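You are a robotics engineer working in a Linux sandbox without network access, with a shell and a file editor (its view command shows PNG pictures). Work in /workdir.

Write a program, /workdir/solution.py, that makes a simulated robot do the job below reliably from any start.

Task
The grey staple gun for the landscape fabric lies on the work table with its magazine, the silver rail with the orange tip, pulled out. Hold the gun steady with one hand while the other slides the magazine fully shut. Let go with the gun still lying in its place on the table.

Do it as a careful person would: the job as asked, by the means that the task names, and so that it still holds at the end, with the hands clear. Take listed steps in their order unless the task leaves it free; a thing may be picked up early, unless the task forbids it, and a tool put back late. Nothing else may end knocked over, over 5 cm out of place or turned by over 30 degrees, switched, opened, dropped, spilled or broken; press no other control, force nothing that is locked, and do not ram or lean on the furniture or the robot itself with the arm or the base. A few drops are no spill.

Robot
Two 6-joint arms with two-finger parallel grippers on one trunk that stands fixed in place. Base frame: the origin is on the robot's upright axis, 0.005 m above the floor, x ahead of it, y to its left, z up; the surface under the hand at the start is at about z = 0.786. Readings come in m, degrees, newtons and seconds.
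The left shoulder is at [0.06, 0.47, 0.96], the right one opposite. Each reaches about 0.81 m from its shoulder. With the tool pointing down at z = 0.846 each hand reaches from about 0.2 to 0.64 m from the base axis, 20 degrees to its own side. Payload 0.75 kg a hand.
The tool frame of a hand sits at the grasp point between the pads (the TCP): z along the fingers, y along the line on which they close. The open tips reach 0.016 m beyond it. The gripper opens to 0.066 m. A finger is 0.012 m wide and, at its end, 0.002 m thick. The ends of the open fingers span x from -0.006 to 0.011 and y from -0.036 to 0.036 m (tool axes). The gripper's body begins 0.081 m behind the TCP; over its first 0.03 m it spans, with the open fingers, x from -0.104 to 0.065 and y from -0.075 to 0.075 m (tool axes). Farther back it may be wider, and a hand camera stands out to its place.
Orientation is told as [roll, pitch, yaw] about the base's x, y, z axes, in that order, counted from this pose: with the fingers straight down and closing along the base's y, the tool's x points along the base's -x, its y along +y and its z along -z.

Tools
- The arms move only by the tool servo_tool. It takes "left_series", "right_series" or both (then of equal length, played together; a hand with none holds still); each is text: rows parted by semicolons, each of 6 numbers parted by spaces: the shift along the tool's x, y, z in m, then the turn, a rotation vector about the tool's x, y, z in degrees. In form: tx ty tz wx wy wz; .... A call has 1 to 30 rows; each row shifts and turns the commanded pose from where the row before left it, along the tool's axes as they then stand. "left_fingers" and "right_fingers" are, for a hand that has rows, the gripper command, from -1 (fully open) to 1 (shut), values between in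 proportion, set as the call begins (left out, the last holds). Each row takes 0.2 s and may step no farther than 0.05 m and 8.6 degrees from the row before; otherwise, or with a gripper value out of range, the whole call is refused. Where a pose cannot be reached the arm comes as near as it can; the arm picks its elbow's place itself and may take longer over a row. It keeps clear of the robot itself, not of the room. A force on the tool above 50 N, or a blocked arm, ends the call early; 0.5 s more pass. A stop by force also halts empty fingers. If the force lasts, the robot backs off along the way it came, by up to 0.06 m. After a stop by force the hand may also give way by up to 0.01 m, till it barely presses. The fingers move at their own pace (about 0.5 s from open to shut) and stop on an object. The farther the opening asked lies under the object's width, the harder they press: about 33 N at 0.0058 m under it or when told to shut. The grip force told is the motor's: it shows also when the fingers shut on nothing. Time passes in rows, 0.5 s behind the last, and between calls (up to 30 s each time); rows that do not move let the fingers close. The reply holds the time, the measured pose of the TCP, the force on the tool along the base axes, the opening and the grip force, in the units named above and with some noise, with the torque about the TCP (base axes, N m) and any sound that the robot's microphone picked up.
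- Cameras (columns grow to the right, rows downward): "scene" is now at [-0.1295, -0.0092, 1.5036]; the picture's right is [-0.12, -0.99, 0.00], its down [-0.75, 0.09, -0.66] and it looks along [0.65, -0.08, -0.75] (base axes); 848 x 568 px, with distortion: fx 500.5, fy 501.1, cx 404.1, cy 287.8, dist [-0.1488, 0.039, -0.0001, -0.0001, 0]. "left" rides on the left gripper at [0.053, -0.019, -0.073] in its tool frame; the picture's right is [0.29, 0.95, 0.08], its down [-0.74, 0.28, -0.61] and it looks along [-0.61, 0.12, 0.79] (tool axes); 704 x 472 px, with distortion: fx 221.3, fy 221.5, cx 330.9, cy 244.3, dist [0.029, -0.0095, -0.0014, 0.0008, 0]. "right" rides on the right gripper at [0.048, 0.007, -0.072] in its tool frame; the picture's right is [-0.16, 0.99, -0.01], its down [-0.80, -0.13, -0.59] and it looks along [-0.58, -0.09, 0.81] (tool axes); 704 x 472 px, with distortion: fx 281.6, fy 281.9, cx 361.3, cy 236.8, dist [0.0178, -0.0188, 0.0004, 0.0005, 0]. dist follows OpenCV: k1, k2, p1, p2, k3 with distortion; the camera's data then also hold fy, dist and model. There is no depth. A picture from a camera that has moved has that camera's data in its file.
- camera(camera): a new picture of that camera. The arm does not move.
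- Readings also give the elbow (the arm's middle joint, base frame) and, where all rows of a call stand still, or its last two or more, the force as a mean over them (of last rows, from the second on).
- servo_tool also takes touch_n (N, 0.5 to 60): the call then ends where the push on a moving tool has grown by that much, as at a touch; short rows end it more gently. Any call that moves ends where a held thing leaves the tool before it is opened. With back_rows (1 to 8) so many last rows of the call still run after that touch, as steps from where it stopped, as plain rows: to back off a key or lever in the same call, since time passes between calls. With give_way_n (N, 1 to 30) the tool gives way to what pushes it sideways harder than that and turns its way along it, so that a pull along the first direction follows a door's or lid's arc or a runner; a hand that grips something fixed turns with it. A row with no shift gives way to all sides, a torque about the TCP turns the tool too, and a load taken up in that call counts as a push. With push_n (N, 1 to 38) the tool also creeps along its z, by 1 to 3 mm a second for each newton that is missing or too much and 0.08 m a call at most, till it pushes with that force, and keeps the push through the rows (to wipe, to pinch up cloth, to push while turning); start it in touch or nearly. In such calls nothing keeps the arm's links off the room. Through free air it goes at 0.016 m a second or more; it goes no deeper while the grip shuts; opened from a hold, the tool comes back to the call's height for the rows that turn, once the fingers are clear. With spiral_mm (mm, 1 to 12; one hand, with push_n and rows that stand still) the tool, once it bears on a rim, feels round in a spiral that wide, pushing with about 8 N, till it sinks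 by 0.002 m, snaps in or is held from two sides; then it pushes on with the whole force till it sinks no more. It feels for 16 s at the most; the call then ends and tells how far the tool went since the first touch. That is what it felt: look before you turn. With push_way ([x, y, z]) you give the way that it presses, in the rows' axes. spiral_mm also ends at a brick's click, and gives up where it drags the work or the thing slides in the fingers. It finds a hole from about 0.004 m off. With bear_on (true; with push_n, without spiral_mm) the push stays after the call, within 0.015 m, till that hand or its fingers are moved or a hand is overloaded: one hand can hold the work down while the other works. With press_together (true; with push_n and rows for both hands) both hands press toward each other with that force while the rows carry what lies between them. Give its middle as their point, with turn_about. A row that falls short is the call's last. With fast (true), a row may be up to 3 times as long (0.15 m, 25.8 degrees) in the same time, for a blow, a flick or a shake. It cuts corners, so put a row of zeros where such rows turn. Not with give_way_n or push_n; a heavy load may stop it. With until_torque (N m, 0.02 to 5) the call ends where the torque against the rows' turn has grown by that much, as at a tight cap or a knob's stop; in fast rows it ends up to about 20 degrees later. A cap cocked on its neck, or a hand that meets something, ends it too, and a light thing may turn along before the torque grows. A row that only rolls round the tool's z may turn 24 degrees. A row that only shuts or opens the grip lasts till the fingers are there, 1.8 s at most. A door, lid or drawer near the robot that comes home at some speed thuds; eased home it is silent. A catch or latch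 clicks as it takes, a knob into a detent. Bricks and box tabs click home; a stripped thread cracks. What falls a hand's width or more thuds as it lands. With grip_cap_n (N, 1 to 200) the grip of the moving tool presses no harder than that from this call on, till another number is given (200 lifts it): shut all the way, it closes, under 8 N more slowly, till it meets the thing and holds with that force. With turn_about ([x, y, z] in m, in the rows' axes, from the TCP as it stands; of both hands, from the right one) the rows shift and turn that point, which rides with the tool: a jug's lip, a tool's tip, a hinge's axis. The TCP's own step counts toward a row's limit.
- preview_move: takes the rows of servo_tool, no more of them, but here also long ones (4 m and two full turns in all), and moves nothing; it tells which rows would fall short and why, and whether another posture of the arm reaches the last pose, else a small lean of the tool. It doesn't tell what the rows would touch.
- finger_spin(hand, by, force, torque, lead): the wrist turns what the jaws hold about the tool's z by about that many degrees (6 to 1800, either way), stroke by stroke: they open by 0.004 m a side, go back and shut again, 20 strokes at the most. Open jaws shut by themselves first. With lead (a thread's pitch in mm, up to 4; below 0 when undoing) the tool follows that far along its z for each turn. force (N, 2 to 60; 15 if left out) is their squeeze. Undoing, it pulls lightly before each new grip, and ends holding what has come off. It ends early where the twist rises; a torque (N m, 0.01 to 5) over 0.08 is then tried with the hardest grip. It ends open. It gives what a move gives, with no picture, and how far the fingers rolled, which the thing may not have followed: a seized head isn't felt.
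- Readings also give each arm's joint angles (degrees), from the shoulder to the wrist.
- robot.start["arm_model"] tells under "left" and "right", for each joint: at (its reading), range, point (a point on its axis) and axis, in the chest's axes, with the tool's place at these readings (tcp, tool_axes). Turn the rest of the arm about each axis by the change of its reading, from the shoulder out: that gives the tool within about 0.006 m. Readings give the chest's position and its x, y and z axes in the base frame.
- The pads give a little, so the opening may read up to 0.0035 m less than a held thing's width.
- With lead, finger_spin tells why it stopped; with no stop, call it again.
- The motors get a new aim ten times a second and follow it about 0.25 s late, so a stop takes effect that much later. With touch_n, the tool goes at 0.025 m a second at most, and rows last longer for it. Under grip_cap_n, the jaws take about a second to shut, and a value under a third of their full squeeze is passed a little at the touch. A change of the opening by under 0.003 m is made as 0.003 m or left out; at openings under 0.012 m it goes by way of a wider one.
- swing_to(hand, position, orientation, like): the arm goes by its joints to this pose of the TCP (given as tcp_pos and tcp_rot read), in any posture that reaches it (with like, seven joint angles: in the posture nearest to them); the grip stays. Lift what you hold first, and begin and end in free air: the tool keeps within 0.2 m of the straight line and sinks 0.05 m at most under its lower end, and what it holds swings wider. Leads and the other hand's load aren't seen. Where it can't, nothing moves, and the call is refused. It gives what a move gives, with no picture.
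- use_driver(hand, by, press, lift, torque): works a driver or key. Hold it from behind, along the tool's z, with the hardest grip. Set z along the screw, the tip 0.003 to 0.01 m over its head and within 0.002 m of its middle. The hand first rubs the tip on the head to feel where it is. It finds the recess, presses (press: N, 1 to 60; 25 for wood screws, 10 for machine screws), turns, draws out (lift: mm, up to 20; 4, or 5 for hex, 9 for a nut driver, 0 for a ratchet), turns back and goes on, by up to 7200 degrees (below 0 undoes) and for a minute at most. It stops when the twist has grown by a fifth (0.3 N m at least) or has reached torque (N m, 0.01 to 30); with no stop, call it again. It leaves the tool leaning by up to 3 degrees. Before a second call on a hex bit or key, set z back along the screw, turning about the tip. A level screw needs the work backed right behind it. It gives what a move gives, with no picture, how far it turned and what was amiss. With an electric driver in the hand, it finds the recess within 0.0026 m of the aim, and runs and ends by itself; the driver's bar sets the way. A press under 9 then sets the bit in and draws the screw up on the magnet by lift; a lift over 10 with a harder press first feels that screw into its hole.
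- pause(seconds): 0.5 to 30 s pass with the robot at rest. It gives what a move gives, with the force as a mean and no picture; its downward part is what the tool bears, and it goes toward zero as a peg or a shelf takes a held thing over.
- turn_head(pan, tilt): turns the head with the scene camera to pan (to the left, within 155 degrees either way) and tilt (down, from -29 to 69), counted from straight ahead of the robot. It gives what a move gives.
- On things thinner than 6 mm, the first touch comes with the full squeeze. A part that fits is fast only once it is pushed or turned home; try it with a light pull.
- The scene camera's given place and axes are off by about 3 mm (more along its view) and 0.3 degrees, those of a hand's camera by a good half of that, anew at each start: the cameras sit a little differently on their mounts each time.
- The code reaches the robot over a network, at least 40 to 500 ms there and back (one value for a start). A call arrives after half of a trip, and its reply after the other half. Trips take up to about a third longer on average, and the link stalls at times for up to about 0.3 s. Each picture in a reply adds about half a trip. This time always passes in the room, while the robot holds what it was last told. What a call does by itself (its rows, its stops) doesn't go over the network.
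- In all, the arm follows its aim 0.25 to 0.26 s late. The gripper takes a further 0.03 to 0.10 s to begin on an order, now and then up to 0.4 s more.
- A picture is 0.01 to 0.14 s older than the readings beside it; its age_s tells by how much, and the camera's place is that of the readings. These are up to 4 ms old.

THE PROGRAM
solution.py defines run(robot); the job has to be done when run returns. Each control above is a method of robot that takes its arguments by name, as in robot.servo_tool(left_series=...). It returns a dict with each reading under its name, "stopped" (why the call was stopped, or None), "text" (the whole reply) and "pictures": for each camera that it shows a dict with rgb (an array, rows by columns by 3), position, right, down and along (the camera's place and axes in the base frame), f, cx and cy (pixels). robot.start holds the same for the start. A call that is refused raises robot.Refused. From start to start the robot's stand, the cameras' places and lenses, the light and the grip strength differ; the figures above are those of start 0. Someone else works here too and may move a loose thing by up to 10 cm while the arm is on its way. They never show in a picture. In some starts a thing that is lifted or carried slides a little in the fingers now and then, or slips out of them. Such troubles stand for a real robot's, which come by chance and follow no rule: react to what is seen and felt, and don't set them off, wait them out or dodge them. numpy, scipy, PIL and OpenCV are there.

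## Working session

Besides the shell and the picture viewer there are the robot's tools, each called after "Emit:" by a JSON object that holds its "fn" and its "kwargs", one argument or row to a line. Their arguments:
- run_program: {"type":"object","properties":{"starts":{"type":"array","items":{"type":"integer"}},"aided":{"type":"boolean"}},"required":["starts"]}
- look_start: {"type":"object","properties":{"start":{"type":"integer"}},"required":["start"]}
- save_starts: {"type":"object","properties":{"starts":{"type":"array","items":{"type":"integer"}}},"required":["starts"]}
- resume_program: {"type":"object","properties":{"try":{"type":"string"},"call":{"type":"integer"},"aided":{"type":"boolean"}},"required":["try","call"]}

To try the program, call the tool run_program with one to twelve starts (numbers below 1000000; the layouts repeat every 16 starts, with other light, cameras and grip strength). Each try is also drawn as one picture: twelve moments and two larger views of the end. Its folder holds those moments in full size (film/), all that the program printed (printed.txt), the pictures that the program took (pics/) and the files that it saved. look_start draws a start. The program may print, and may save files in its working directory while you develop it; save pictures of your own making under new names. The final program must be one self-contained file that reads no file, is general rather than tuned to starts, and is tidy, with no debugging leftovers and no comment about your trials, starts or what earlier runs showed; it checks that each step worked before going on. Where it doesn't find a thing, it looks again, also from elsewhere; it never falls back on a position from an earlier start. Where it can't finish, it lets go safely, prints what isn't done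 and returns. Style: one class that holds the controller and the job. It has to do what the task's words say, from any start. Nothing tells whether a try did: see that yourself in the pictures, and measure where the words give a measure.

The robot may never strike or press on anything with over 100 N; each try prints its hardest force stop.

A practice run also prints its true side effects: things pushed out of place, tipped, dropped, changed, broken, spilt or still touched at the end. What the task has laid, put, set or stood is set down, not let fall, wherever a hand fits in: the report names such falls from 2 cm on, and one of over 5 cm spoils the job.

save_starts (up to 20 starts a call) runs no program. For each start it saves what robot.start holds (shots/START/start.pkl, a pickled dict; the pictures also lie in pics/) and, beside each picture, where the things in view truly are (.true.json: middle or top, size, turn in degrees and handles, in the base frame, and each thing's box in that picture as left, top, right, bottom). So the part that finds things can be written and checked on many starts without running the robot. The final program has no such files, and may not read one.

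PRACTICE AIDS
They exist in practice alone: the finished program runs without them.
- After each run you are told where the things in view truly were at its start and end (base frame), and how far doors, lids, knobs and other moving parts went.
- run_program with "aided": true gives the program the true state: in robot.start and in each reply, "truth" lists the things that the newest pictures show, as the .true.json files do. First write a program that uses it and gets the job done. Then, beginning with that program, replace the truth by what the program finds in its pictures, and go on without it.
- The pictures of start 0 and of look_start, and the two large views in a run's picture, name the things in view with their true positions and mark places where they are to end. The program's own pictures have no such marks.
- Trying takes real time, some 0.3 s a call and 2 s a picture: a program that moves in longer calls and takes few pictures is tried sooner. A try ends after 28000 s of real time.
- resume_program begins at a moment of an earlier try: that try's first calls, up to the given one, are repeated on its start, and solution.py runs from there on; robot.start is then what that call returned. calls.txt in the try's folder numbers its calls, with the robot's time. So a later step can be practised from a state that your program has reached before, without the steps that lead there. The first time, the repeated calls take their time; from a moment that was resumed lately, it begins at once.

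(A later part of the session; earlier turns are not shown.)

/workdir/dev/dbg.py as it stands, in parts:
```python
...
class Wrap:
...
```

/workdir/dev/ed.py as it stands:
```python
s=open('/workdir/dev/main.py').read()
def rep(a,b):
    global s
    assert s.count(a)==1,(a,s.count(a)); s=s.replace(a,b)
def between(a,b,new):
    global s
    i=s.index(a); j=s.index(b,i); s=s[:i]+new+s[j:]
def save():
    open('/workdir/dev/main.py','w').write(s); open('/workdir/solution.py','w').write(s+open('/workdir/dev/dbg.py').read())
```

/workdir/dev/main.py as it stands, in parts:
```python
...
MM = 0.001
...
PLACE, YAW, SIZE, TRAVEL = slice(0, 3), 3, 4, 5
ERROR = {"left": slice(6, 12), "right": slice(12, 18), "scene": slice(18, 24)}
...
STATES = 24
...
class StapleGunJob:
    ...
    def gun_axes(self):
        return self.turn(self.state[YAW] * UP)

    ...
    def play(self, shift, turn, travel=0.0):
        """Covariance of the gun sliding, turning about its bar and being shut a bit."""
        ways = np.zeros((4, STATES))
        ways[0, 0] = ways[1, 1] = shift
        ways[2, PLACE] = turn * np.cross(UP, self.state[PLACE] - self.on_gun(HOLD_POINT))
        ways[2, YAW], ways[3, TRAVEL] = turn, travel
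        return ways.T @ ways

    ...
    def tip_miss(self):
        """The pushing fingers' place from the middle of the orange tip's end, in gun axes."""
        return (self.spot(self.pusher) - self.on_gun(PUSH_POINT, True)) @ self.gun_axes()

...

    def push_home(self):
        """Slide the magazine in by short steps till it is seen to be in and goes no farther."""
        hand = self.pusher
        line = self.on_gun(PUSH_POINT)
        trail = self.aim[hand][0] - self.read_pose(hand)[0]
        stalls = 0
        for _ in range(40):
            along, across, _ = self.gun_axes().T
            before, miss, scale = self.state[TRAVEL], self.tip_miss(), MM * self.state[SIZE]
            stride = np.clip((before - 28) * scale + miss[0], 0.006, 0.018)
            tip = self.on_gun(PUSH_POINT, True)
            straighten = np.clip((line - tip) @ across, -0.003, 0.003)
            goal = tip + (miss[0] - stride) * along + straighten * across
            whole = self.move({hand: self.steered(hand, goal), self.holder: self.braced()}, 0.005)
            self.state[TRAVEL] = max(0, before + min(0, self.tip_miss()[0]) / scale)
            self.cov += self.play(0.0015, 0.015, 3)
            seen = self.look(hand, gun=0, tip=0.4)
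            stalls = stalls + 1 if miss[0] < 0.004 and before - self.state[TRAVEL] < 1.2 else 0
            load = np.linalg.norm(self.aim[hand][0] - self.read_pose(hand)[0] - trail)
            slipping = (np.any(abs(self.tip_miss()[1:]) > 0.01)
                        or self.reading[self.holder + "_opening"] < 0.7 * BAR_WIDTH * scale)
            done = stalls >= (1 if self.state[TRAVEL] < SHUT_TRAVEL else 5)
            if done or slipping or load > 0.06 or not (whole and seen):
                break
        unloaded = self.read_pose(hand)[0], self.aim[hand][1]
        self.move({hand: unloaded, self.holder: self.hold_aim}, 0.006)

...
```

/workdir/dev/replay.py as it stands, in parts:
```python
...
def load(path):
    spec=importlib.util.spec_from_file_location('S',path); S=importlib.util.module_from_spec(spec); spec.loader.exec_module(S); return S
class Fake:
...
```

View /tmp/a.png

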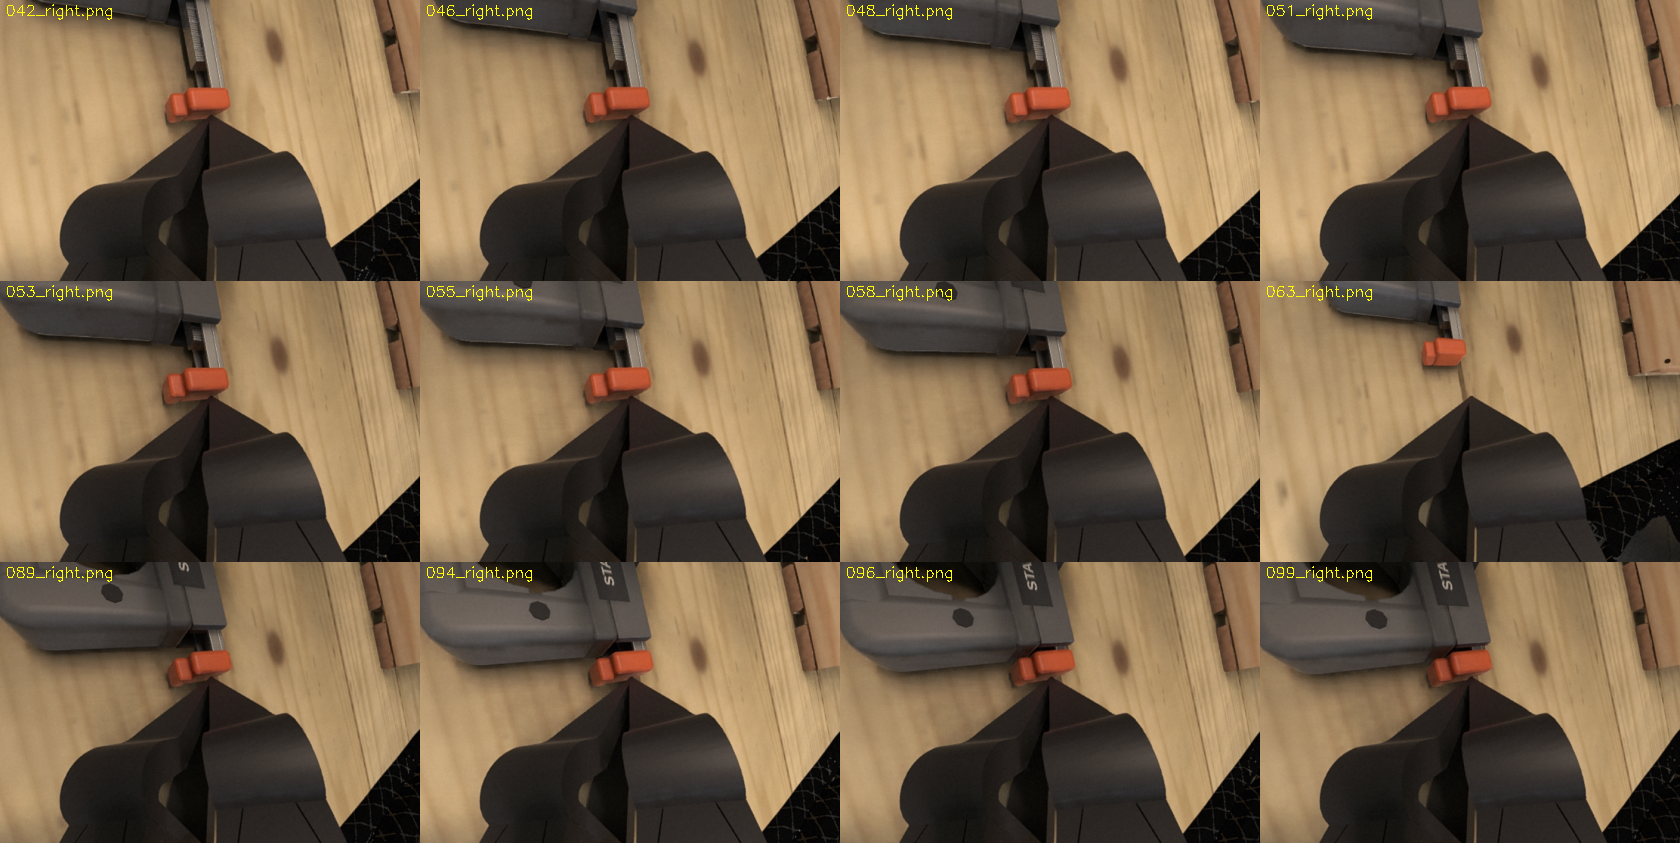

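```bash
cd /workdir && cat > solution.py <<'EOF'
def run(robot):
    print(robot.start.get("stopped")); print(robot.start["text"])
EOF
grep -n "push_home\|fit r" runs/013_start326401/dbg.txt | cut -c1-220 | sed -n 12,75p; cat dev/replay.py; cat runs/012_start326401/pics/058_right.json
```

```text
41:   #28 fit r 0.00 1.00 [439.5 161.1 880.3] 83.1 k 1.103 trav 95.3 e [ 1.6  2.9 -1.9] [0.9 0.5 2.6] true [439. 166. 878.] 83 k 1.105 trav 96.8
42:#29 push_home t28 | r [95. -0. -2.] lag [ 4. -1.  2.] F [11. -6.  7.] | l [ 0.  1. -1.] lag [2. 1. 8.] F [ 1. -1.  6.] op 0.0396 G [439. 166. 894.] 83.0 
43:   #30 fit r 0.00 0.96 [439.4 160.7 880.5] 83.1 k 1.103 trav 87.1 e [ 1.6  3.6 -2.2] [0.6 0.8 2.7] true [439. 166. 878.] 83 k 1.105 trav 90.7
44:   #30 fit r 0.00 0.96 [439.6 160.8 880.5] 83.0 k 1.103 trav 87.2 e [ 1.6  3.6 -2.6] [0.8 0.6 3. ] true [439. 166. 878.] 83 k 1.105 trav 90.7
45:#31 push_home t30 | r [77.  3.  1.] lag [5. 2. 2.] F [ 9. -9.  7.] | l [ 0.  0. -1.] lag [2. 1. 8.] F [-0.  0.  6.] op 0.0396 G [439. 166. 894.] 83.0 
46:   #32 fit r 0.00 1.00 [439.4 160.6 880.5] 83.1 k 1.103 trav 70.3 e [ 1.8  4.8 -4. ] [0.4 0.7 2.7] true [439. 166. 878.] 83 k 1.105 trav 76.9
47:   #32 fit r 0.00 1.00 [439.4 160.6 880.6] 83.0 k 1.103 trav 70.3 e [ 2.   5.  -4.3] [0.1 0.9 2.9] true [439. 166. 878.] 83 k 1.105 trav 76.9
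48:#33 push_home t32 | r [56. -0.  1.] lag [4. 1. 4.] F [15. -9.  2.] | l [-0.  1. -1.] lag [2. 1. 8.] F [1. 2. 8.] op 0.0396 G [439. 166. 894.] 83.0 
49:   #34 fit r 0.00 1.00 [439.2 160.5 880.6] 83.1 k 1.103 trav 51.3 e [ 4.2  6.9 -7.9] [-0.2  0.8  2.5] true [439. 166. 878.] 83 k 1.105 trav 64.7
50:   #34 fit r 0.00 1.00 [439.2 160.5 880.6] 83.1 k 1.103 trav 51.3 e [ 4.4  7.  -8. ] [-1.   1.2  2.4] true [439. 166. 878.] 83 k 1.105 trav 64.7
51:#35 push_home t34 | r [36. -0. -0.] lag [3. 1. 3.] F [17. -8.  1.] | l [-0.  1. -1.] lag [2. 1. 8.] F [0. 1. 7.] op 0.0396 G [439. 166. 894.] 83.0 
52:   #36 fit r 0.60 1.00 [439.1 163.1 879.9] 82.7 k 1.103 trav 47.0 e [ 5.6 -4.  -9.4] [-3.7  2.2  1.8] true [439. 166. 878.] 83 k 1.105 trav 50.5
53:   #36 fit r 0.50 1.00 [439.2 163.5 879.6] 82.8 k 1.103 trav 48.8 e [ 4.8 -5.9 -8.8] [-3.2  0.1  0.8] true [439. 166. 878.] 83 k 1.105 trav 50.5
54:#37 push_home t36 | r [31.  2.  1.] lag [3. 2. 4.] F [18. -8.  2.] | l [ 2.  2. -1.] lag [2. 1. 8.] F [-0.  1.  7.] op 0.0396 G [439. 166. 894.] 83.0 
55:   #38 fit r 0.92 0.96 [438.5 163.9 879.7] 82.9 k 1.103 trav 32.8 e [ 6.1 -6.1 -9.4] [-2.8  2.4  1.6] true [439. 166. 878.] 83 k 1.105 trav 34.4
56:   #38 fit r 0.91 0.96 [438.3 164.  879.7] 83.0 k 1.103 trav 33.2 e [ 6.4 -6.3 -9.7] [-2.5  3.1  1.7] true [439. 166. 878.] 83 k 1.105 trav 34.4
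57:#39 push_home t38 | r [28.  1. -1.] lag [3. 1. 3.] F [18. -7.  2.] | l [ 2.  3. -1.] lag [2. 1. 8.] F [0. 2. 8.] op 0.0396 G [439. 166. 894.] 83.0 
58:   #40 fit r 0.88 1.00 [438.  164.  879.7] 83.0 k 1.103 trav 28.0 e [ 6.4 -6.3 -9.2] [-2.6  2.8  1.6] true [439. 166. 878.] 83 k 1.105 trav 29.3
59:   #40 fit r 0.88 0.96 [437.8 164.  879.7] 83.1 k 1.103 trav 28.3 e [ 6.6 -6.5 -9.1] [-2.5  3.4  1.7] true [439. 166. 878.] 83 k 1.105 trav 29.3
60:#41 push_home t40 | r [22.  2.  0.] lag [3. 2. 3.] F [18. -7.  1.] | l [ 3.  3. -1.] lag [2. 1. 8.] F [-0. -0.  7.] op 0.0396 G [439. 166. 894.] 83.0 
61:   #42 fit r 0.93 0.96 [437.8 164.5 879.7] 83.0 k 1.103 trav 23.1 e [ 6.7 -6.5 -9.5] [-2.6  3.2  1.7] true [439. 166. 878.] 83 k 1.105 trav 24.2
62:   #42 fit r 0.96 1.00 [438.8 165.5 879.5] 82.4 k 1.103 trav 24.0 e [ 5.8 -6.7 -9.5] [-3.   0.   1.1] true [439. 166. 878.] 83 k 1.105 trav 24.2
63:#43 push_home t42 | r [19.  5. -0.] lag [5. 4. 3.] F [21. -8.  1.] | l [ 3.  3. -1.] lag [2. 1. 8.] F [-1.  0.  8.] op 0.0396 G [439. 166. 894.] 83.0 
64:   #44 fit r 0.84 0.97 [437.9 164.6 879.6] 83.1 k 1.103 trav 19.6 e [ 6.7 -6.6 -9.5] [-2.6  3.4  1.7] true [439. 166. 878.] 83 k 1.105 trav 20.5
65:   #44 fit r 0.84 0.97 [437.8 164.7 879.6] 83.2 k 1.103 trav 19.7 e [ 6.8 -6.6 -9.3] [-2.7  3.8  1.8] true [439. 166. 878.] 83 k 1.105 trav 20.5
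66:#45 push_home t43 | r [14.  4. -1.] lag [7. 6. 2.] F [22. -8.  2.] | l [ 1.  4. -1.] lag [-0.  2.  8.] F [-2. -3.  6.] op 0.0396 G [440. 168. 894.] 84.0 
67:   #46 fit r 0.74 0.96 [438.4 165.5 879.6] 83.2 k 1.103 trav 17.0 e [ 6.5 -6.9 -9.8] [-2.6  3.5  1.7] true [440. 168. 878.] 84 k 1.105 trav 18.1
68:   #46 fit r 0.68 0.96 [438.4 165.7 879.6] 83.3 k 1.103 trav 17.3 e [ 6.6 -7.  -9.7] [-2.5  3.7  1.8] true [440. 168. 878.] 84 k 1.105 trav 18.1
69:#47 push_home t45 | r [12.  3. -1.] lag [8. 8. 1.] F [24. -9.  1.] | l [ 2.  4. -1.] lag [-2.  4.  8.] F [-2.  2.  6.] op 0.0396 G [441. 168. 894.] 84.0 
70:   #48 fit r 0.77 0.96 [438.4 166.1 879.5] 83.5 k 1.103 trav 14.1 e [ 6.5 -7.1 -9.9] [-2.6  3.7  1.7] true [441. 168. 878.] 84 k 1.105 trav 15.2
71:   #48 fit r 0.77 0.96 [438.5 166.3 879.5] 83.6 k 1.103 trav 14.3 e [ 6.6 -7.2 -9.6] [-2.7  4.1  1.7] true [441. 168. 878.] 84 k 1.105 trav 15.2
72:#49 push_home t46 | r [ 9.  3. -1.] lag [11. 10.  0.] F [26. -8.  2.] | l [ 2.  4. -1.] lag [-5.  5.  8.] F [-2.  3.  6.] op 0.0396 G [441. 169. 894.] 84.0 
73:   #50 fit r 0.67 0.96 [438.5 166.4 879.5] 83.5 k 1.103 trav 11.2 e [ 6.6 -7.2 -9.9] [-2.6  3.8  1.7] true [441. 169. 878.] 84 k 1.105 trav 12.2
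74:   #50 fit r 0.70 0.96 [438.6 166.5 879.5] 83.5 k 1.103 trav 11.2 e [ 6.5 -7.2 -9.7] [-2.7  3.7  1.7] true [441. 169. 878.] 84 k 1.105 trav 12.2
75:#51 push_home t48 | r [ 5.  3. -1.] lag [13. 12. -1.] F [29. -9.  2.] | l [ 3.  4. -1.] lag [-7.  7.  8.] F [-5. -0.  7.] op 0.0396 G [441. 169. 894.] 84.0 
76:   #52 fit r 0.66 0.96 [438.9 166.9 879.5] 83.2 k 1.103 trav 7.8 e [  6.5  -7.3 -10. ] [-2.5  3.6  1.8] true [441. 169. 878.] 84 k 1.105 trav 9.0
77:   #52 fit r 0.85 1.00 [439.7 167.9 879.4] 83.1 k 1.103 trav 8.7 e [ 6.  -7.6 -8.8] [-2.5  1.6  1.5] true [441. 169. 878.] 84 k 1.105 trav 9.0
78:#53 push_home t50 | r [ 3.  3. -0.] lag [14. 14. -1.] F [30. -8.  1.] | l [ 4.  4. -1.] lag [-10.   8.   8.] F [-7. -2.  7.] op 0.0396 G [441. 169. 894.] 84.0 
79:   #54 fit r 0.87 1.00 [439.3 167.7 879.4] 83.3 k 1.103 trav 4.9 e [ 6.  -7.6 -8.7] [-2.8  0.7  1.3] true [441. 169. 878.] 84 k 1.105 trav 5.3
80:   #54 fit r 0.85 1.00 [438.9 167.5 879.4] 83.6 k 1.104 trav 4.8 e [ 5.9 -7.6 -8.5] [-3.2 -0.2  1.1] true [441. 169. 878.] 84 k 1.105 trav 5.3
81:#55 push_home t52 | r [-1.  3. -1.] lag [17. 16. -2.] F [32. -9.  1.] | l [ 4.  4. -1.] lag [-12.  10.   8.] F [-9. -0.  8.] op 0.0396 G [441. 169. 894.] 84.0 
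82:   #56 fit r 0.89 1.00 [439.4 167.9 879.3] 83.4 k 1.104 trav 1.7 e [ 5.9 -7.6 -8.6] [-2.9  0.4  1.2] true [441. 169. 878.] 84 k 1.105 trav 2.3
83:   #56 fit r 0.89 1.00 [438.9 167.7 879.2] 83.8 k 1.104 trav 1.8 e [ 6.  -7.6 -8.4] [-3.4 -0.6  1. ] true [441. 169. 878.] 84 k 1.105 trav 2.3
84:#57 push_home t53 | r [-3.  4. -3.] lag [20. 20. -5.] F [36. -9.  1.] | l [ 3.  4. -1.] lag [-15.  12.   8.] F [-10.   3.  10.] op 0.0396 G [441. 170. 894.] 84.0 {'heard': 'thud'}
85:   #58 fit r 0.91 1.00 [440.2 168.8 878.9] 83.3 k 1.105 trav 0.2 e [ 6.3 -7.9 -8.6] [-2.8  0.6  1.4] true [441. 170. 878.] 84 k 1.105 trav 0.7
86:   #58 fit r 0.87 1.00 [439.3 168.3 878.9] 84.0 k 1.105 trav 0.3 e [ 6.5 -7.8 -8.4] [-3.4 -0.4  1.3] true [441. 170. 878.] 84 k 1.105 trav 0.7
87:#59 push_home t55 | r [-4.  7. -1.] lag [24. 27. -6.] F [40. -9.  1.] | l [ 2.  4. -1.] lag [-20.  14.   8.] F [-15.  -1.   9.] op 0.0396 G [442. 171. 894.] 84.0 
88:   #60 fit r 0.87 1.00 [440.5 169.5 878.7] 83.6 k 1.105 trav 0.1 e [ 6.7 -8.1 -8.9] [-2.7  0.6  1.7] true [442. 171. 878.] 84 k 1.105 trav 0.7
89:   #60 fit r 0.87 1.00 [440.4 169.5 878.7] 83.7 k 1.105 trav 0.2 e [ 6.7 -8.2 -8.9] [-2.6  0.6  1.8] true [442. 171. 878.] 84 k 1.105 trav 0.7
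90:#61 push_home t58 | r [-2.  7. -6.] lag [ 1.  1. -5.] F [-9.  4.  2.] | l [ 2.  4. -1.] lag [-4.  4.  8.] F [-4. -0. 14.] op 0.0396 G [443. 172. 894.] 84.0 
93:   #64 fit r 0.95 0.95 [440.  168.2 877.6] 85.4 k 1.108 trav 0.3 e [  8.7  -8.2 -10.9] [-2.4  0.6  3.7] true [443. 172. 878.] 84 k 1.105 trav 0.7
94:   #64 fit r 0.92 0.97 [438.7 167.9 878.8] 85.6 k 1.105 trav 1.0 e [ 7.7 -8.7 -9.7] [-2.3  0.9  3.7] true [443. 172. 878.] 84 k 1.105 trav 0.7
98:   #68 fit r 0.96 1.00 [440.4 169.4 876.1] 84.9 k 1.111 trav 0.8 e [ 10.1  -8.8 -11.9] [-2.5  0.6  3.3] true [442. 172. 878.] 83 k 1.105 trav 0.7
99:   #68 fit r 0.95 1.00 [440.5 169.4 876. ] 84.9 k 1.111 trav 0.7 e [ 10.2  -8.8 -12. ] [-2.5  0.5  3.3] true [442. 172. 878.] 83 k 1.105 trav 0.7
import sys,pickle,importlib.util,cv2,numpy as np,os
def load(path):
    spec=importlib.util.spec_from_file_location('S',path); S=importlib.util.module_from_spec(spec); spec.loader.exec_module(S); return S
class Fake:
    class Refused(Exception): pass
    def __init__(s,L): s.L=L; s.start=L[0][2]; s.i=0
    def __getattr__(s,n):
        def f(**k):
            s.i+=1
            if s.i>=len(s.L) or s.L[s.i][0]!=n or (n=='camera' and s.L[s.i][1]!=k): raise SystemExit('diverged at %d'%s.i)
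            return s.L[s.i][2]
        return f
def draw(S,j,v,x,Z=2):
    im=cv2.resize(v['rgb'][...,::-1].copy(),None,fx=Z,fy=Z,interpolation=cv2.INTER_CUBIC)
    p,n,c,_=j.expected_edges(v,x)
    for q,k in zip(p,c): cv2.circle(im,tuple(np.rint((q+.5)*Z-.5).astype(int)),1,[(0,255,0),(255,255,0),(255,0,0)][k],-1)
    cs,_=cv2.findContours(cv2.resize(v['free'].astype(np.uint8),None,fx=Z,fy=Z),cv2.RETR_LIST,cv2.CHAIN_APPROX_SIMPLE); cv2.drawContours(im,cs,-1,(0,255,255),1)
    return im
if __name__=='__main__':
    d=sys.argv[1]; S=load(sys.argv[2] if len(sys.argv)>2 else d+'/solution.py'); L=pickle.load(open(d+'/log.pkl','rb'))
    os.system('rm -rf dev/o; mkdir -p dev/o'); F=Fake(L)
    class J(S.Dbg):
        def fit(s,v,p,c):
            r=super().fit(v,p,c); cv2.imwrite('dev/o/%03d%s.png'%(F.i,v['name'][0]),draw(S,s,v,r[0])); return r
    try: J(S.Wrap(F)).run()
    finally: open('dev/o/dbg.txt','w').write('\n'.join(S._out))
{"position": [0.4387, 0.0263, 0.9926], "right": [0.839, -0.3347, 0.4291], "down": [-0.3048, -0.9422, -0.1393], "along": [0.451, -0.014, -0.8925], "f": 279.2, "cx": 364.6, "cy": 239.7, "fy": 279.5, "dist": [0.0477, -0.0266, 0.0012, -0.0009, 0], "model": "radial", "age_s": 0.038}
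```

Emit:
{"fn": "resume_program", "kwargs": {
  "try": "012_start326401",
  "call": 51
}}

```text
start 326401: the program ran to its end; ended at 48 s after 0 calls; force stops 0; side effects: staple gun is still touched; staple magazine is still touched; picture: runs/014_start326401/film.png
truly, at the start (base frame, m): staple gun middle [0.44, 0.166, 0.894], turned 83.0 degrees; staple magazine middle [0.489, 0.004, 0.894], slid to 0.1069 (shut 0.0, open 0.112); staple gun lever middle [0.359, 0.162, 0.894], turned to -0.0 degrees (shut 0.0, open 27.0); magazine catch middle [0.462, -0.049, 0.894], slid to -0.0 (shut 0.0, open 0.005); wasp spray can middle [0.655, 0.207, 1.01], turned 98.0 degrees; spray can cap middle [0.655, 0.207, 1.133], turned 98.0 degrees; sanding block middle [0.504, 0.525, 0.895], turned -97.0 degrees; staple strip middle [0.733, 0.338, 0.888], turned -102.0 degrees; staple box middle [0.743, 0.336, 0.888], turned -102.0 degrees; staple strip middle [0.753, 0.334, 0.888], turned -102.0 degrees
truly, at the end (base frame, m): staple gun middle [0.441, 0.167, 0.894], turned 84.0 degrees; staple magazine middle [0.501, 0.095, 0.894], slid to 0.0163 (shut 0.0, open 0.112); magazine catch middle [0.474, 0.042, 0.894], slid to -0.0 (shut 0.0, open 0.005); staple gun lever middle [0.36, 0.163, 0.894], turned to -0.0 degrees (shut 0.0, open 27.0); wasp spray can middle [0.655, 0.207, 1.01], turned 98.0 degrees; spray can cap middle [0.655, 0.207, 1.133], turned 98.0 degrees; staple strip middle [0.733, 0.338, 0.888], turned -102.0 degrees; staple box middle [0.743, 0.336, 0.888], turned -102.0 degrees; staple strip middle [0.753, 0.334, 0.888], turned -102.0 degrees; sanding block middle [0.504, 0.525, 0.895], turned -97.0 degrees
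truly, parts that move: staple magazine slides from 0 (shut) to 112 (open) mm: 106.9 at the start, 16.3 to 106.9 on the way, 16.3 at the end; staple gun lever turns from 0 (shut) to 27 (open) degrees: -0 at the start, -0 to -0 on the way, -0 at the end; magazine catch slides from 0 (shut) to 5 (open) mm: -0 at the start, -0 to -0 on the way, -0 at the end
None
time_s: 47.4
left_tcp_pos: [0.4919, 0.1215, 0.9089]
left_tcp_rot: [-19.8, 21.5, 79.3]
left_wrist_force: [7.7, -2.5, 9.8]
left_moment: [0.08, 0.6, 0.05]
left_opening: 0.0396
left_finger_force: 23.4
left_joint angles: [35.3, 26.6, 0.0, 86.4, 15.4, 40.7, 109.0]
left_elbow: [0.2129, 0.3611, 1.2011]
right_tcp_pos: [0.4779, 0.0271, 0.9095]
right_tcp_rot: [43.1, 31.4, -73.7]
right_wrist_force: [-10.3, -23.2, 3.0]
right_moment: [0.41, -0.13, 0.13]
right_opening: 0.0
right_finger_force: 18.6
right_joint angles: [51.4, 36.1, 0.0, 80.3, -21.1, 13.2, 156.1]
right_elbow: [0.2, -0.2941, 1.167]
left joints allow a turn about the tool's z of: [280.0, -60.0]
right joints allow a turn about the tool's z of: [20.0, -330.0]
chest position: [-0.0, -0.0002, 0.96]
chest axes: [[1.0, 0.0, 0.0002], [0.0, 1.0, 0.0001], [-0.0002, -0.0001, 1.0]]
head pan, tilt: [-4.8, 46.3]
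```

```bash
cd /workdir && cp dev/main.py solution.py && nproc && ls -d runs/*/ | wc -l && for r in 006 007 008 009; do d=$(ls -d runs/${r}_* | head -1); echo $d; grep -n "self.state\[TRAVEL\] = max\|self.play(0.0015" $d/solution.py; done
cat > dev/drift.py <<'EOF'
import sys,glob,pickle,types,os,io,contextlib
os.environ['OMP_NUM_THREADS']=os.environ['OPENBLAS_NUM_THREADS']='1'
import numpy as np,cv2
cv2.setNumThreads(1)
from multiprocessing import Pool
sys.path.insert(0,'/workdir/dev')
from replay import Fake
OLD='''            self.state[TRAVEL] = max(0, before + min(0, self.tip_miss()[0]) / scale)
'''
def variant(name):
    if name=='old': return OLD
    t='''            pushed = min(0, miss[0]) - min(0, self.tip_miss()[0])
            self.state[TRAVEL] = max(0, before - pushed / scale)
'''
    if name!='rel':
        t+='''            lost = np.zeros(STATES)
            lost[TRAVEL], lost[ERROR[hand]][:3] = 1 / scale, along
            self.cov += (%s * stride) ** 2 * np.outer(lost, lost)
'''%name
    return t
def one(a):
    d,v=a; src=open(d+'/solution.py').read()
    if OLD not in src: return d,v,None
    S=types.ModuleType('S'); exec(src.replace(OLD,variant(v)),S.__dict__)
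    L=pickle.load(open(d+'/log.pkl','rb')); F=Fake(L); E=[]
    class J(getattr(S,'Inj',S.Dbg)):
        def look(s,*a,**k):
            r=super().look(*a,**k)
            if sys._getframe(1).f_code.co_name=='push_home':
                T=s.robot.T; kk=T['staple gun']['size'][0]/.172; t=T['staple magazine']['now']/kk*1000
                E.append((t,s.state[5]-t,r,*(s.tip_miss()*1000)))
            return r
    with contextlib.redirect_stdout(io.StringIO()):
        try: J(S.Wrap(F)).run()
        except SystemExit: pass
    return d,v,np.array(E)
if __name__=='__main__':
    ds=sorted(os.path.dirname(p) for p in glob.glob('runs/0*/log.pkl') if p[5:8]>='007')
    vs=sys.argv[1:]
    with Pool(os.cpu_count()) as p: R=p.map(one,[(d,v) for d in ds for v in vs],1)
    pickle.dump(R,open('/tmp/drift.pkl','wb'))
    for d in ds:
        o=[d[5:]]
        for dd,v,E in R:
            if dd==d and E is not None and len(E):
                i=np.argmax(abs(E[:,1])); l=E[E[:,0]<28]
                o.append('%s: %+5.1f late %4.1f miss %+4.1f uns %d'%(v,E[i,1],abs(l[:,1]).max() if len(l) else -1,np.median(E[:,3]),(E[:,2]==0).sum()))
        print('%-18s'%o[0],' | '.join(o[1:]))
EOF
time python3 dev/drift.py old rel 0.12 0.2
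```

```text
2
86
runs/006_start0
512:            self.state[TRAVEL] = max(0, before + min(0, self.tip_miss()[0]) / scale)
runs/007_start0
525:            self.state[TRAVEL] = max(0, before + min(0, self.tip_miss()[0]) / scale)
526:            self.cov += self.play(0.0015, 0.015, 3)
runs/008_start1003
536:            self.state[TRAVEL] = max(0, before + min(0, self.tip_miss()[0]) / scale)
537:            self.cov += self.play(0.0015, 0.015, 3)
runs/009_start0
536:            self.state[TRAVEL] = max(0, before + min(0, self.tip_miss()[0]) / scale)
537:            self.cov += self.play(0.0015, 0.015, 3)
007_start0         old:  -1.3 late  0.6 miss -1.1 uns 0 | rel:  -0.9 late  0.6 miss -1.1 uns 0 | 0.12:  -0.7 late  0.7 miss -1.1 uns 0 | 0.2:  -0.9 late  0.7 miss -1.1 uns 0
007_start17        old: -10.6 late  1.0 miss -2.3 uns 0 | rel:  -9.3 late  0.9 miss -2.3 uns 0 | 0.12:  -9.2 late  0.9 miss -2.3 uns 0 | 0.2: -11.9 late  0.8 miss -2.3 uns 0
007_start18        old:  -0.5 late  0.4 miss -0.9 uns 0 | rel:  -0.4 late  0.4 miss -0.9 uns 0 | 0.12:  +0.4 late  0.4 miss -0.9 uns 0 | 0.2:  +0.5 late  0.3 miss -0.9 uns 0
007_start22        old:  -1.2 late  0.5 miss -0.7 uns 0 | rel:  -1.2 late  0.6 miss -0.7 uns 0 | 0.12:  -1.0 late  0.7 miss -0.8 uns 0 | 0.2:  -0.9 late  0.5 miss -0.8 uns 0
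007_start23        old:  -1.3 late  0.9 miss -1.6 uns 0 | rel:  -1.2 late  0.8 miss -1.6 uns 0 | 0.12:  -1.1 late  0.8 miss -1.7 uns 0 | 0.2:  -1.1 late  0.8 miss -1.6 uns 0
007_start24        old:  -2.1 late  0.6 miss -1.6 uns 0 | rel:  -2.1 late  0.5 miss -1.6 uns 0 | 0.12:  -2.1 late  0.4 miss -1.6 uns 0 | 0.2:  -2.1 late  0.5 miss -1.6 uns 0
007_start26        old:  -1.7 late  1.2 miss -3.8 uns 0 | rel:  -1.7 late  1.0 miss -3.8 uns 0 | 0.12:  -1.6 late  1.0 miss -3.8 uns 0 | 0.2:  +1.5 late  1.0 miss -3.8 uns 0
007_start27        old:  -2.3 late  1.2 miss -3.2 uns 0 | rel:  -2.3 late  1.1 miss -3.3 uns 0 | 0.12:  -2.0 late  1.1 miss -3.3 uns 0 | 0.2:  -1.9 late  1.1 miss -3.3 uns 0
007_start28        old:  -1.7 late  0.6 miss -1.3 uns 0 | rel:  -1.4 late  0.4 miss -1.3 uns 0 | 0.12:  -1.7 late  0.5 miss -1.3 uns 0 | 0.2:  -1.9 late  0.5 miss -1.3 uns 0
007_start29        old:  -0.7 late  0.7 miss +0.2 uns 0 | rel:  -0.7 late  0.7 miss +0.1 uns 0 | 0.12:  -0.7 late  0.7 miss +0.1 uns 0 | 0.2:  -0.7 late  0.7 miss +0.1 uns 0
007_start30        old:  -0.8 late  0.6 miss -2.1 uns 0 | rel:  -0.6 late  0.6 miss -2.1 uns 0 | 0.12:  -0.6 late  0.6 miss -2.1 uns 0 | 0.2:  -0.6 late  0.6 miss -2.1 uns 0
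007_start31        old:  -1.0 late  1.0 miss -0.3 uns 0 | rel:  -1.0 late  1.0 miss -0.3 uns 0 | 0.12:  -1.0 late  1.0 miss -0.3 uns 0 | 0.2:  -1.0 late  1.0 miss -0.3 uns 0
008_start1003      old:  -2.3 late  0.8 miss -1.0 uns 0 | rel:  -2.2 late  0.8 miss -1.0 uns 0 | 0.12:  -2.2 late  0.8 miss -1.0 uns 0 | 0.2:  -2.2 late  0.7 miss -1.0 uns 0
008_start16        old:  -0.7 late  0.7 miss -1.7 uns 0 | rel:  -0.7 late  0.7 miss -1.7 uns 0 | 0.12:  -0.6 late  0.6 miss -1.7 uns 0 | 0.2:  +0.6 late  0.6 miss -1.7 uns 0
008_start17        old: -12.3 late  1.1 miss -2.3 uns 0 | rel:  -9.5 late  0.8 miss -2.3 uns 0 | 0.12:  -9.5 late  0.7 miss -2.3 uns 0 | 0.2:  -9.5 late  0.7 miss -2.3 uns 0
008_start2008      old:  -1.5 late  0.6 miss +0.2 uns 0 | rel:  -1.5 late  0.6 miss +0.2 uns 0 | 0.12:  -1.7 late  0.6 miss +0.2 uns 0 | 0.2:  -1.7 late  0.5 miss +0.2 uns 0
008_start33        old:  -2.0 late  1.0 miss -3.3 uns 0 | rel:  -1.8 late  0.9 miss -3.3 uns 0 | 0.12:  -1.6 late  0.9 miss -3.3 uns 0 | 0.2:  -1.4 late  0.9 miss -3.3 uns 0
008_start37        old:  -0.9 late  0.7 miss -1.9 uns 0 | rel:  -0.7 late  0.7 miss -1.9 uns 0 | 0.12:  +1.0 late  0.6 miss -1.9 uns 0 | 0.2:  +1.2 late  0.6 miss -1.9 uns 0
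008_start40013     old:  -2.7 late  0.6 miss -1.9 uns 0 | rel:  -1.9 late  0.6 miss -1.9 uns 0 | 0.12:  -1.9 late  0.5 miss -1.9 uns 0 | 0.2:  -1.9 late  0.6 miss -1.9 uns 0
008_start49        old: -13.7 late  1.8 miss -2.3 uns 0 | rel: -10.6 late  0.9 miss -2.4 uns 0 | 0.12: -31.3 late 29.2 miss -1.2 uns 0 | 0.2:  -9.5 late  0.8 miss -2.4 uns 0
008_start50014     old:  -1.5 late  0.7 miss -3.3 uns 0 | rel:  -1.1 late  0.7 miss -3.3 uns 0 | 0.12:  -1.1 late  0.6 miss -3.4 uns 0 | 0.2:  -1.0 late  0.6 miss -3.3 uns 0
008_start612351    old:  -2.6 late  0.6 miss -2.0 uns 0 | rel:  -1.8 late  0.5 miss -2.0 uns 0 | 0.12:  -1.8 late  0.5 miss -2.0 uns 0 | 0.2:  -1.8 late  0.5 miss -2.0 uns 0
008_start65        old:  -3.6 late  1.1 miss +0.6 uns 0 | rel:  -3.6 late  1.1 miss +0.6 uns 0 | 0.12:  -1.1 late  1.0 miss +0.6 uns 0 | 0.2:  -1.0 late  0.9 miss +0.6 uns 0
008_start777780    old:  -1.1 late  1.0 miss +0.3 uns 0 | rel:  -1.1 late  1.0 miss +0.3 uns 0 | 0.12:  -1.3 late  1.0 miss +0.3 uns 0 | 0.2:  -1.4 late  0.9 miss +0.3 uns 0
009_start0         old:  -1.6 late  0.4 miss -0.9 uns 0 | rel:  -1.4 late  0.4 miss -0.9 uns 0 | 0.12:  -1.2 late  0.4 miss -0.9 uns 0 | 0.2:  -1.2 late  0.4 miss -0.9 uns 0
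009_start2         old:  -2.3 late  0.7 miss -2.9 uns 0 | rel:  -1.7 late  0.5 miss -3.0 uns 0 | 0.12:  -1.7 late  0.5 miss -2.9 uns 0 | 0.2:  -1.7 late  0.5 miss -2.9 uns 0
009_start2008      old:  -2.1 late  0.5 miss -0.0 uns 0 | rel:  -2.1 late  0.5 miss -0.0 uns 0 | 0.12:  -2.2 late  0.5 miss -0.0 uns 0 | 0.2:  -2.2 late  0.5 miss -0.1 uns 0
009_start26        old:  -1.8 late  0.9 miss -3.7 uns 0 | rel:  -1.8 late  0.8 miss -3.8 uns 0 | 0.12:  -1.6 late  0.8 miss -3.8 uns 0 | 0.2:  -1.3 late  0.8 miss -3.8 uns 0
009_start31        old:  -0.9 late  0.8 miss -0.0 uns 0 | rel:  -0.8 late  0.7 miss -0.0 uns 0 | 0.12:  -0.9 late  0.7 miss -0.0 uns 0 | 0.2:  -1.0 late  0.7 miss -0.0 uns 0
009_start40013     old:  -2.0 late  0.5 miss -2.2 uns 0 | rel:  -2.0 late  0.5 miss -2.2 uns 0 | 0.12:  -2.0 late  0.6 miss -2.2 uns 0 | 0.2:  -2.0 late  0.6 miss -2.2 uns 0
009_start65        old:  -1.4 late  0.7 miss +0.6 uns 0 | rel:  -1.4 late  0.7 miss +0.6 uns 0 | 0.12:  -1.5 late  0.7 miss +0.5 uns 0 | 0.2:  -1.4 late  0.7 miss +0.5 uns 0
009_start7         old:  -1.2 late  0.5 miss -1.3 uns 0 | rel:  -1.2 late  0.5 miss -1.3 uns 0 | 0.12:  -1.2 late  0.5 miss -1.3 uns 0 | 0.2:  -1.1 late  0.5 miss -1.4 uns 0
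011_start0         old:  -2.7 late  0.5 miss -1.0 uns 0 | rel:  -2.5 late  0.5 miss -1.0 uns 0 | 0.12:  -2.6 late  0.5 miss -1.0 uns 0 | 0.2:  -2.7 late  0.5 miss -1.0 uns 0
011_start1         old: -14.8 late  1.0 miss -1.8 uns 0 | rel: -12.0 late  0.9 miss -2.0 uns 0 | 0.12: -12.0 late  0.9 miss -2.0 uns 0 | 0.2: -12.0 late  0.8 miss -1.9 uns 0
011_start12        old:  -1.3 late  0.7 miss -1.9 uns 0 | rel:  -1.1 late  0.6 miss -2.0 uns 0 | 0.12:  -1.3 late  0.6 miss -1.9 uns 0 | 0.2:  -1.3 late  0.6 miss -2.0 uns 0
011_start13        old:  -1.8 late  0.6 miss -2.1 uns 0 | rel:  -1.8 late  0.8 miss -2.1 uns 0 | 0.12:  -1.7 late  0.8 miss -2.1 uns 0 | 0.2:  -1.7 late  0.8 miss -2.1 uns 0
011_start2         old:  -1.7 late  0.8 miss -2.7 uns 0 | rel:  -1.6 late  0.6 miss -2.8 uns 0 | 0.12:  -1.6 late  0.7 miss -2.7 uns 0 | 0.2:  -1.6 late  0.6 miss -2.7 uns 0
011_start3         old:  -1.7 late  0.5 miss -1.9 uns 0 | rel:  -1.0 late  0.5 miss -2.0 uns 0 | 0.12:  -1.0 late  0.5 miss -2.0 uns 0 | 0.2:  -1.0 late  0.5 miss -2.0 uns 0
011_start5         old:  -1.3 late  0.7 miss -1.9 uns 0 | rel:  -0.8 late  0.5 miss -1.9 uns 0 | 0.12:  -0.8 late  0.6 miss -1.9 uns 0 | 0.2:  -0.8 late  0.5 miss -1.9 uns 0
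011_start7         old:  -1.4 late  0.7 miss -1.4 uns 0 | rel:  -1.3 late  0.6 miss -1.4 uns 0 | 0.12:  -1.3 late  0.6 miss -1.5 uns 0 | 0.2:  -1.3 late  0.6 miss -1.5 uns 0
013_start326401    old: -13.4 late  1.1 miss -2.8 uns 0 | rel: -12.3 late  0.9 miss -2.7 uns 0 | 0.12: -12.2 late  0.9 miss -2.9 uns 0 | 0.2:  -9.1 late  0.8 miss -2.8 uns 0
real	5m8.090s
user	9m49.266s
sys	0m20.758s
```

```bash
cd /workdir/dev && python3 - <<'EOF'
from ed import *
rep('''            self.state[TRAVEL] = max(0, before + min(0, self.tip_miss()[0]) / scale)
            self.cov += self.play(0.0015, 0.015, 3)
            seen = self.look(hand, gun=0, tip=0.4)
''','''            seen = self.follow_tip(min(0, miss[0]) - min(0, self.tip_miss()[0]))
''')
rep('''    def push_home(self):
''','''    def follow_tip(self, pushed):
        """Carry the magazine in by what the hand has pushed, then look; False if it is not seen."""
        scale = MM * self.state[SIZE]
        self.state[TRAVEL] = max(0, self.state[TRAVEL] - pushed / scale)
        # Hand and tip may fall short of the readings together. The hand's camera cannot
        # tell until the casing comes into its view, so long steps are also seen from afar.
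        short = np.zeros(STATES)
        short[TRAVEL], short[ERROR[self.pusher]][:3] = 1 / scale, self.gun_axes()[:, 0]
        self.cov += self.play(0.0015, 0.015, 3) + (0.2 * pushed) ** 2 * np.outer(short, short)
        if pushed > 0.008:
            self.look("scene", gun=0.5, tip=0.5)
        return self.look(self.pusher, gun=0, tip=0.4)

    def push_home(self):
''')
save()
EOF
awk 'length>100{print FNR": "$0}' main.py
```

```text
(no output)
```

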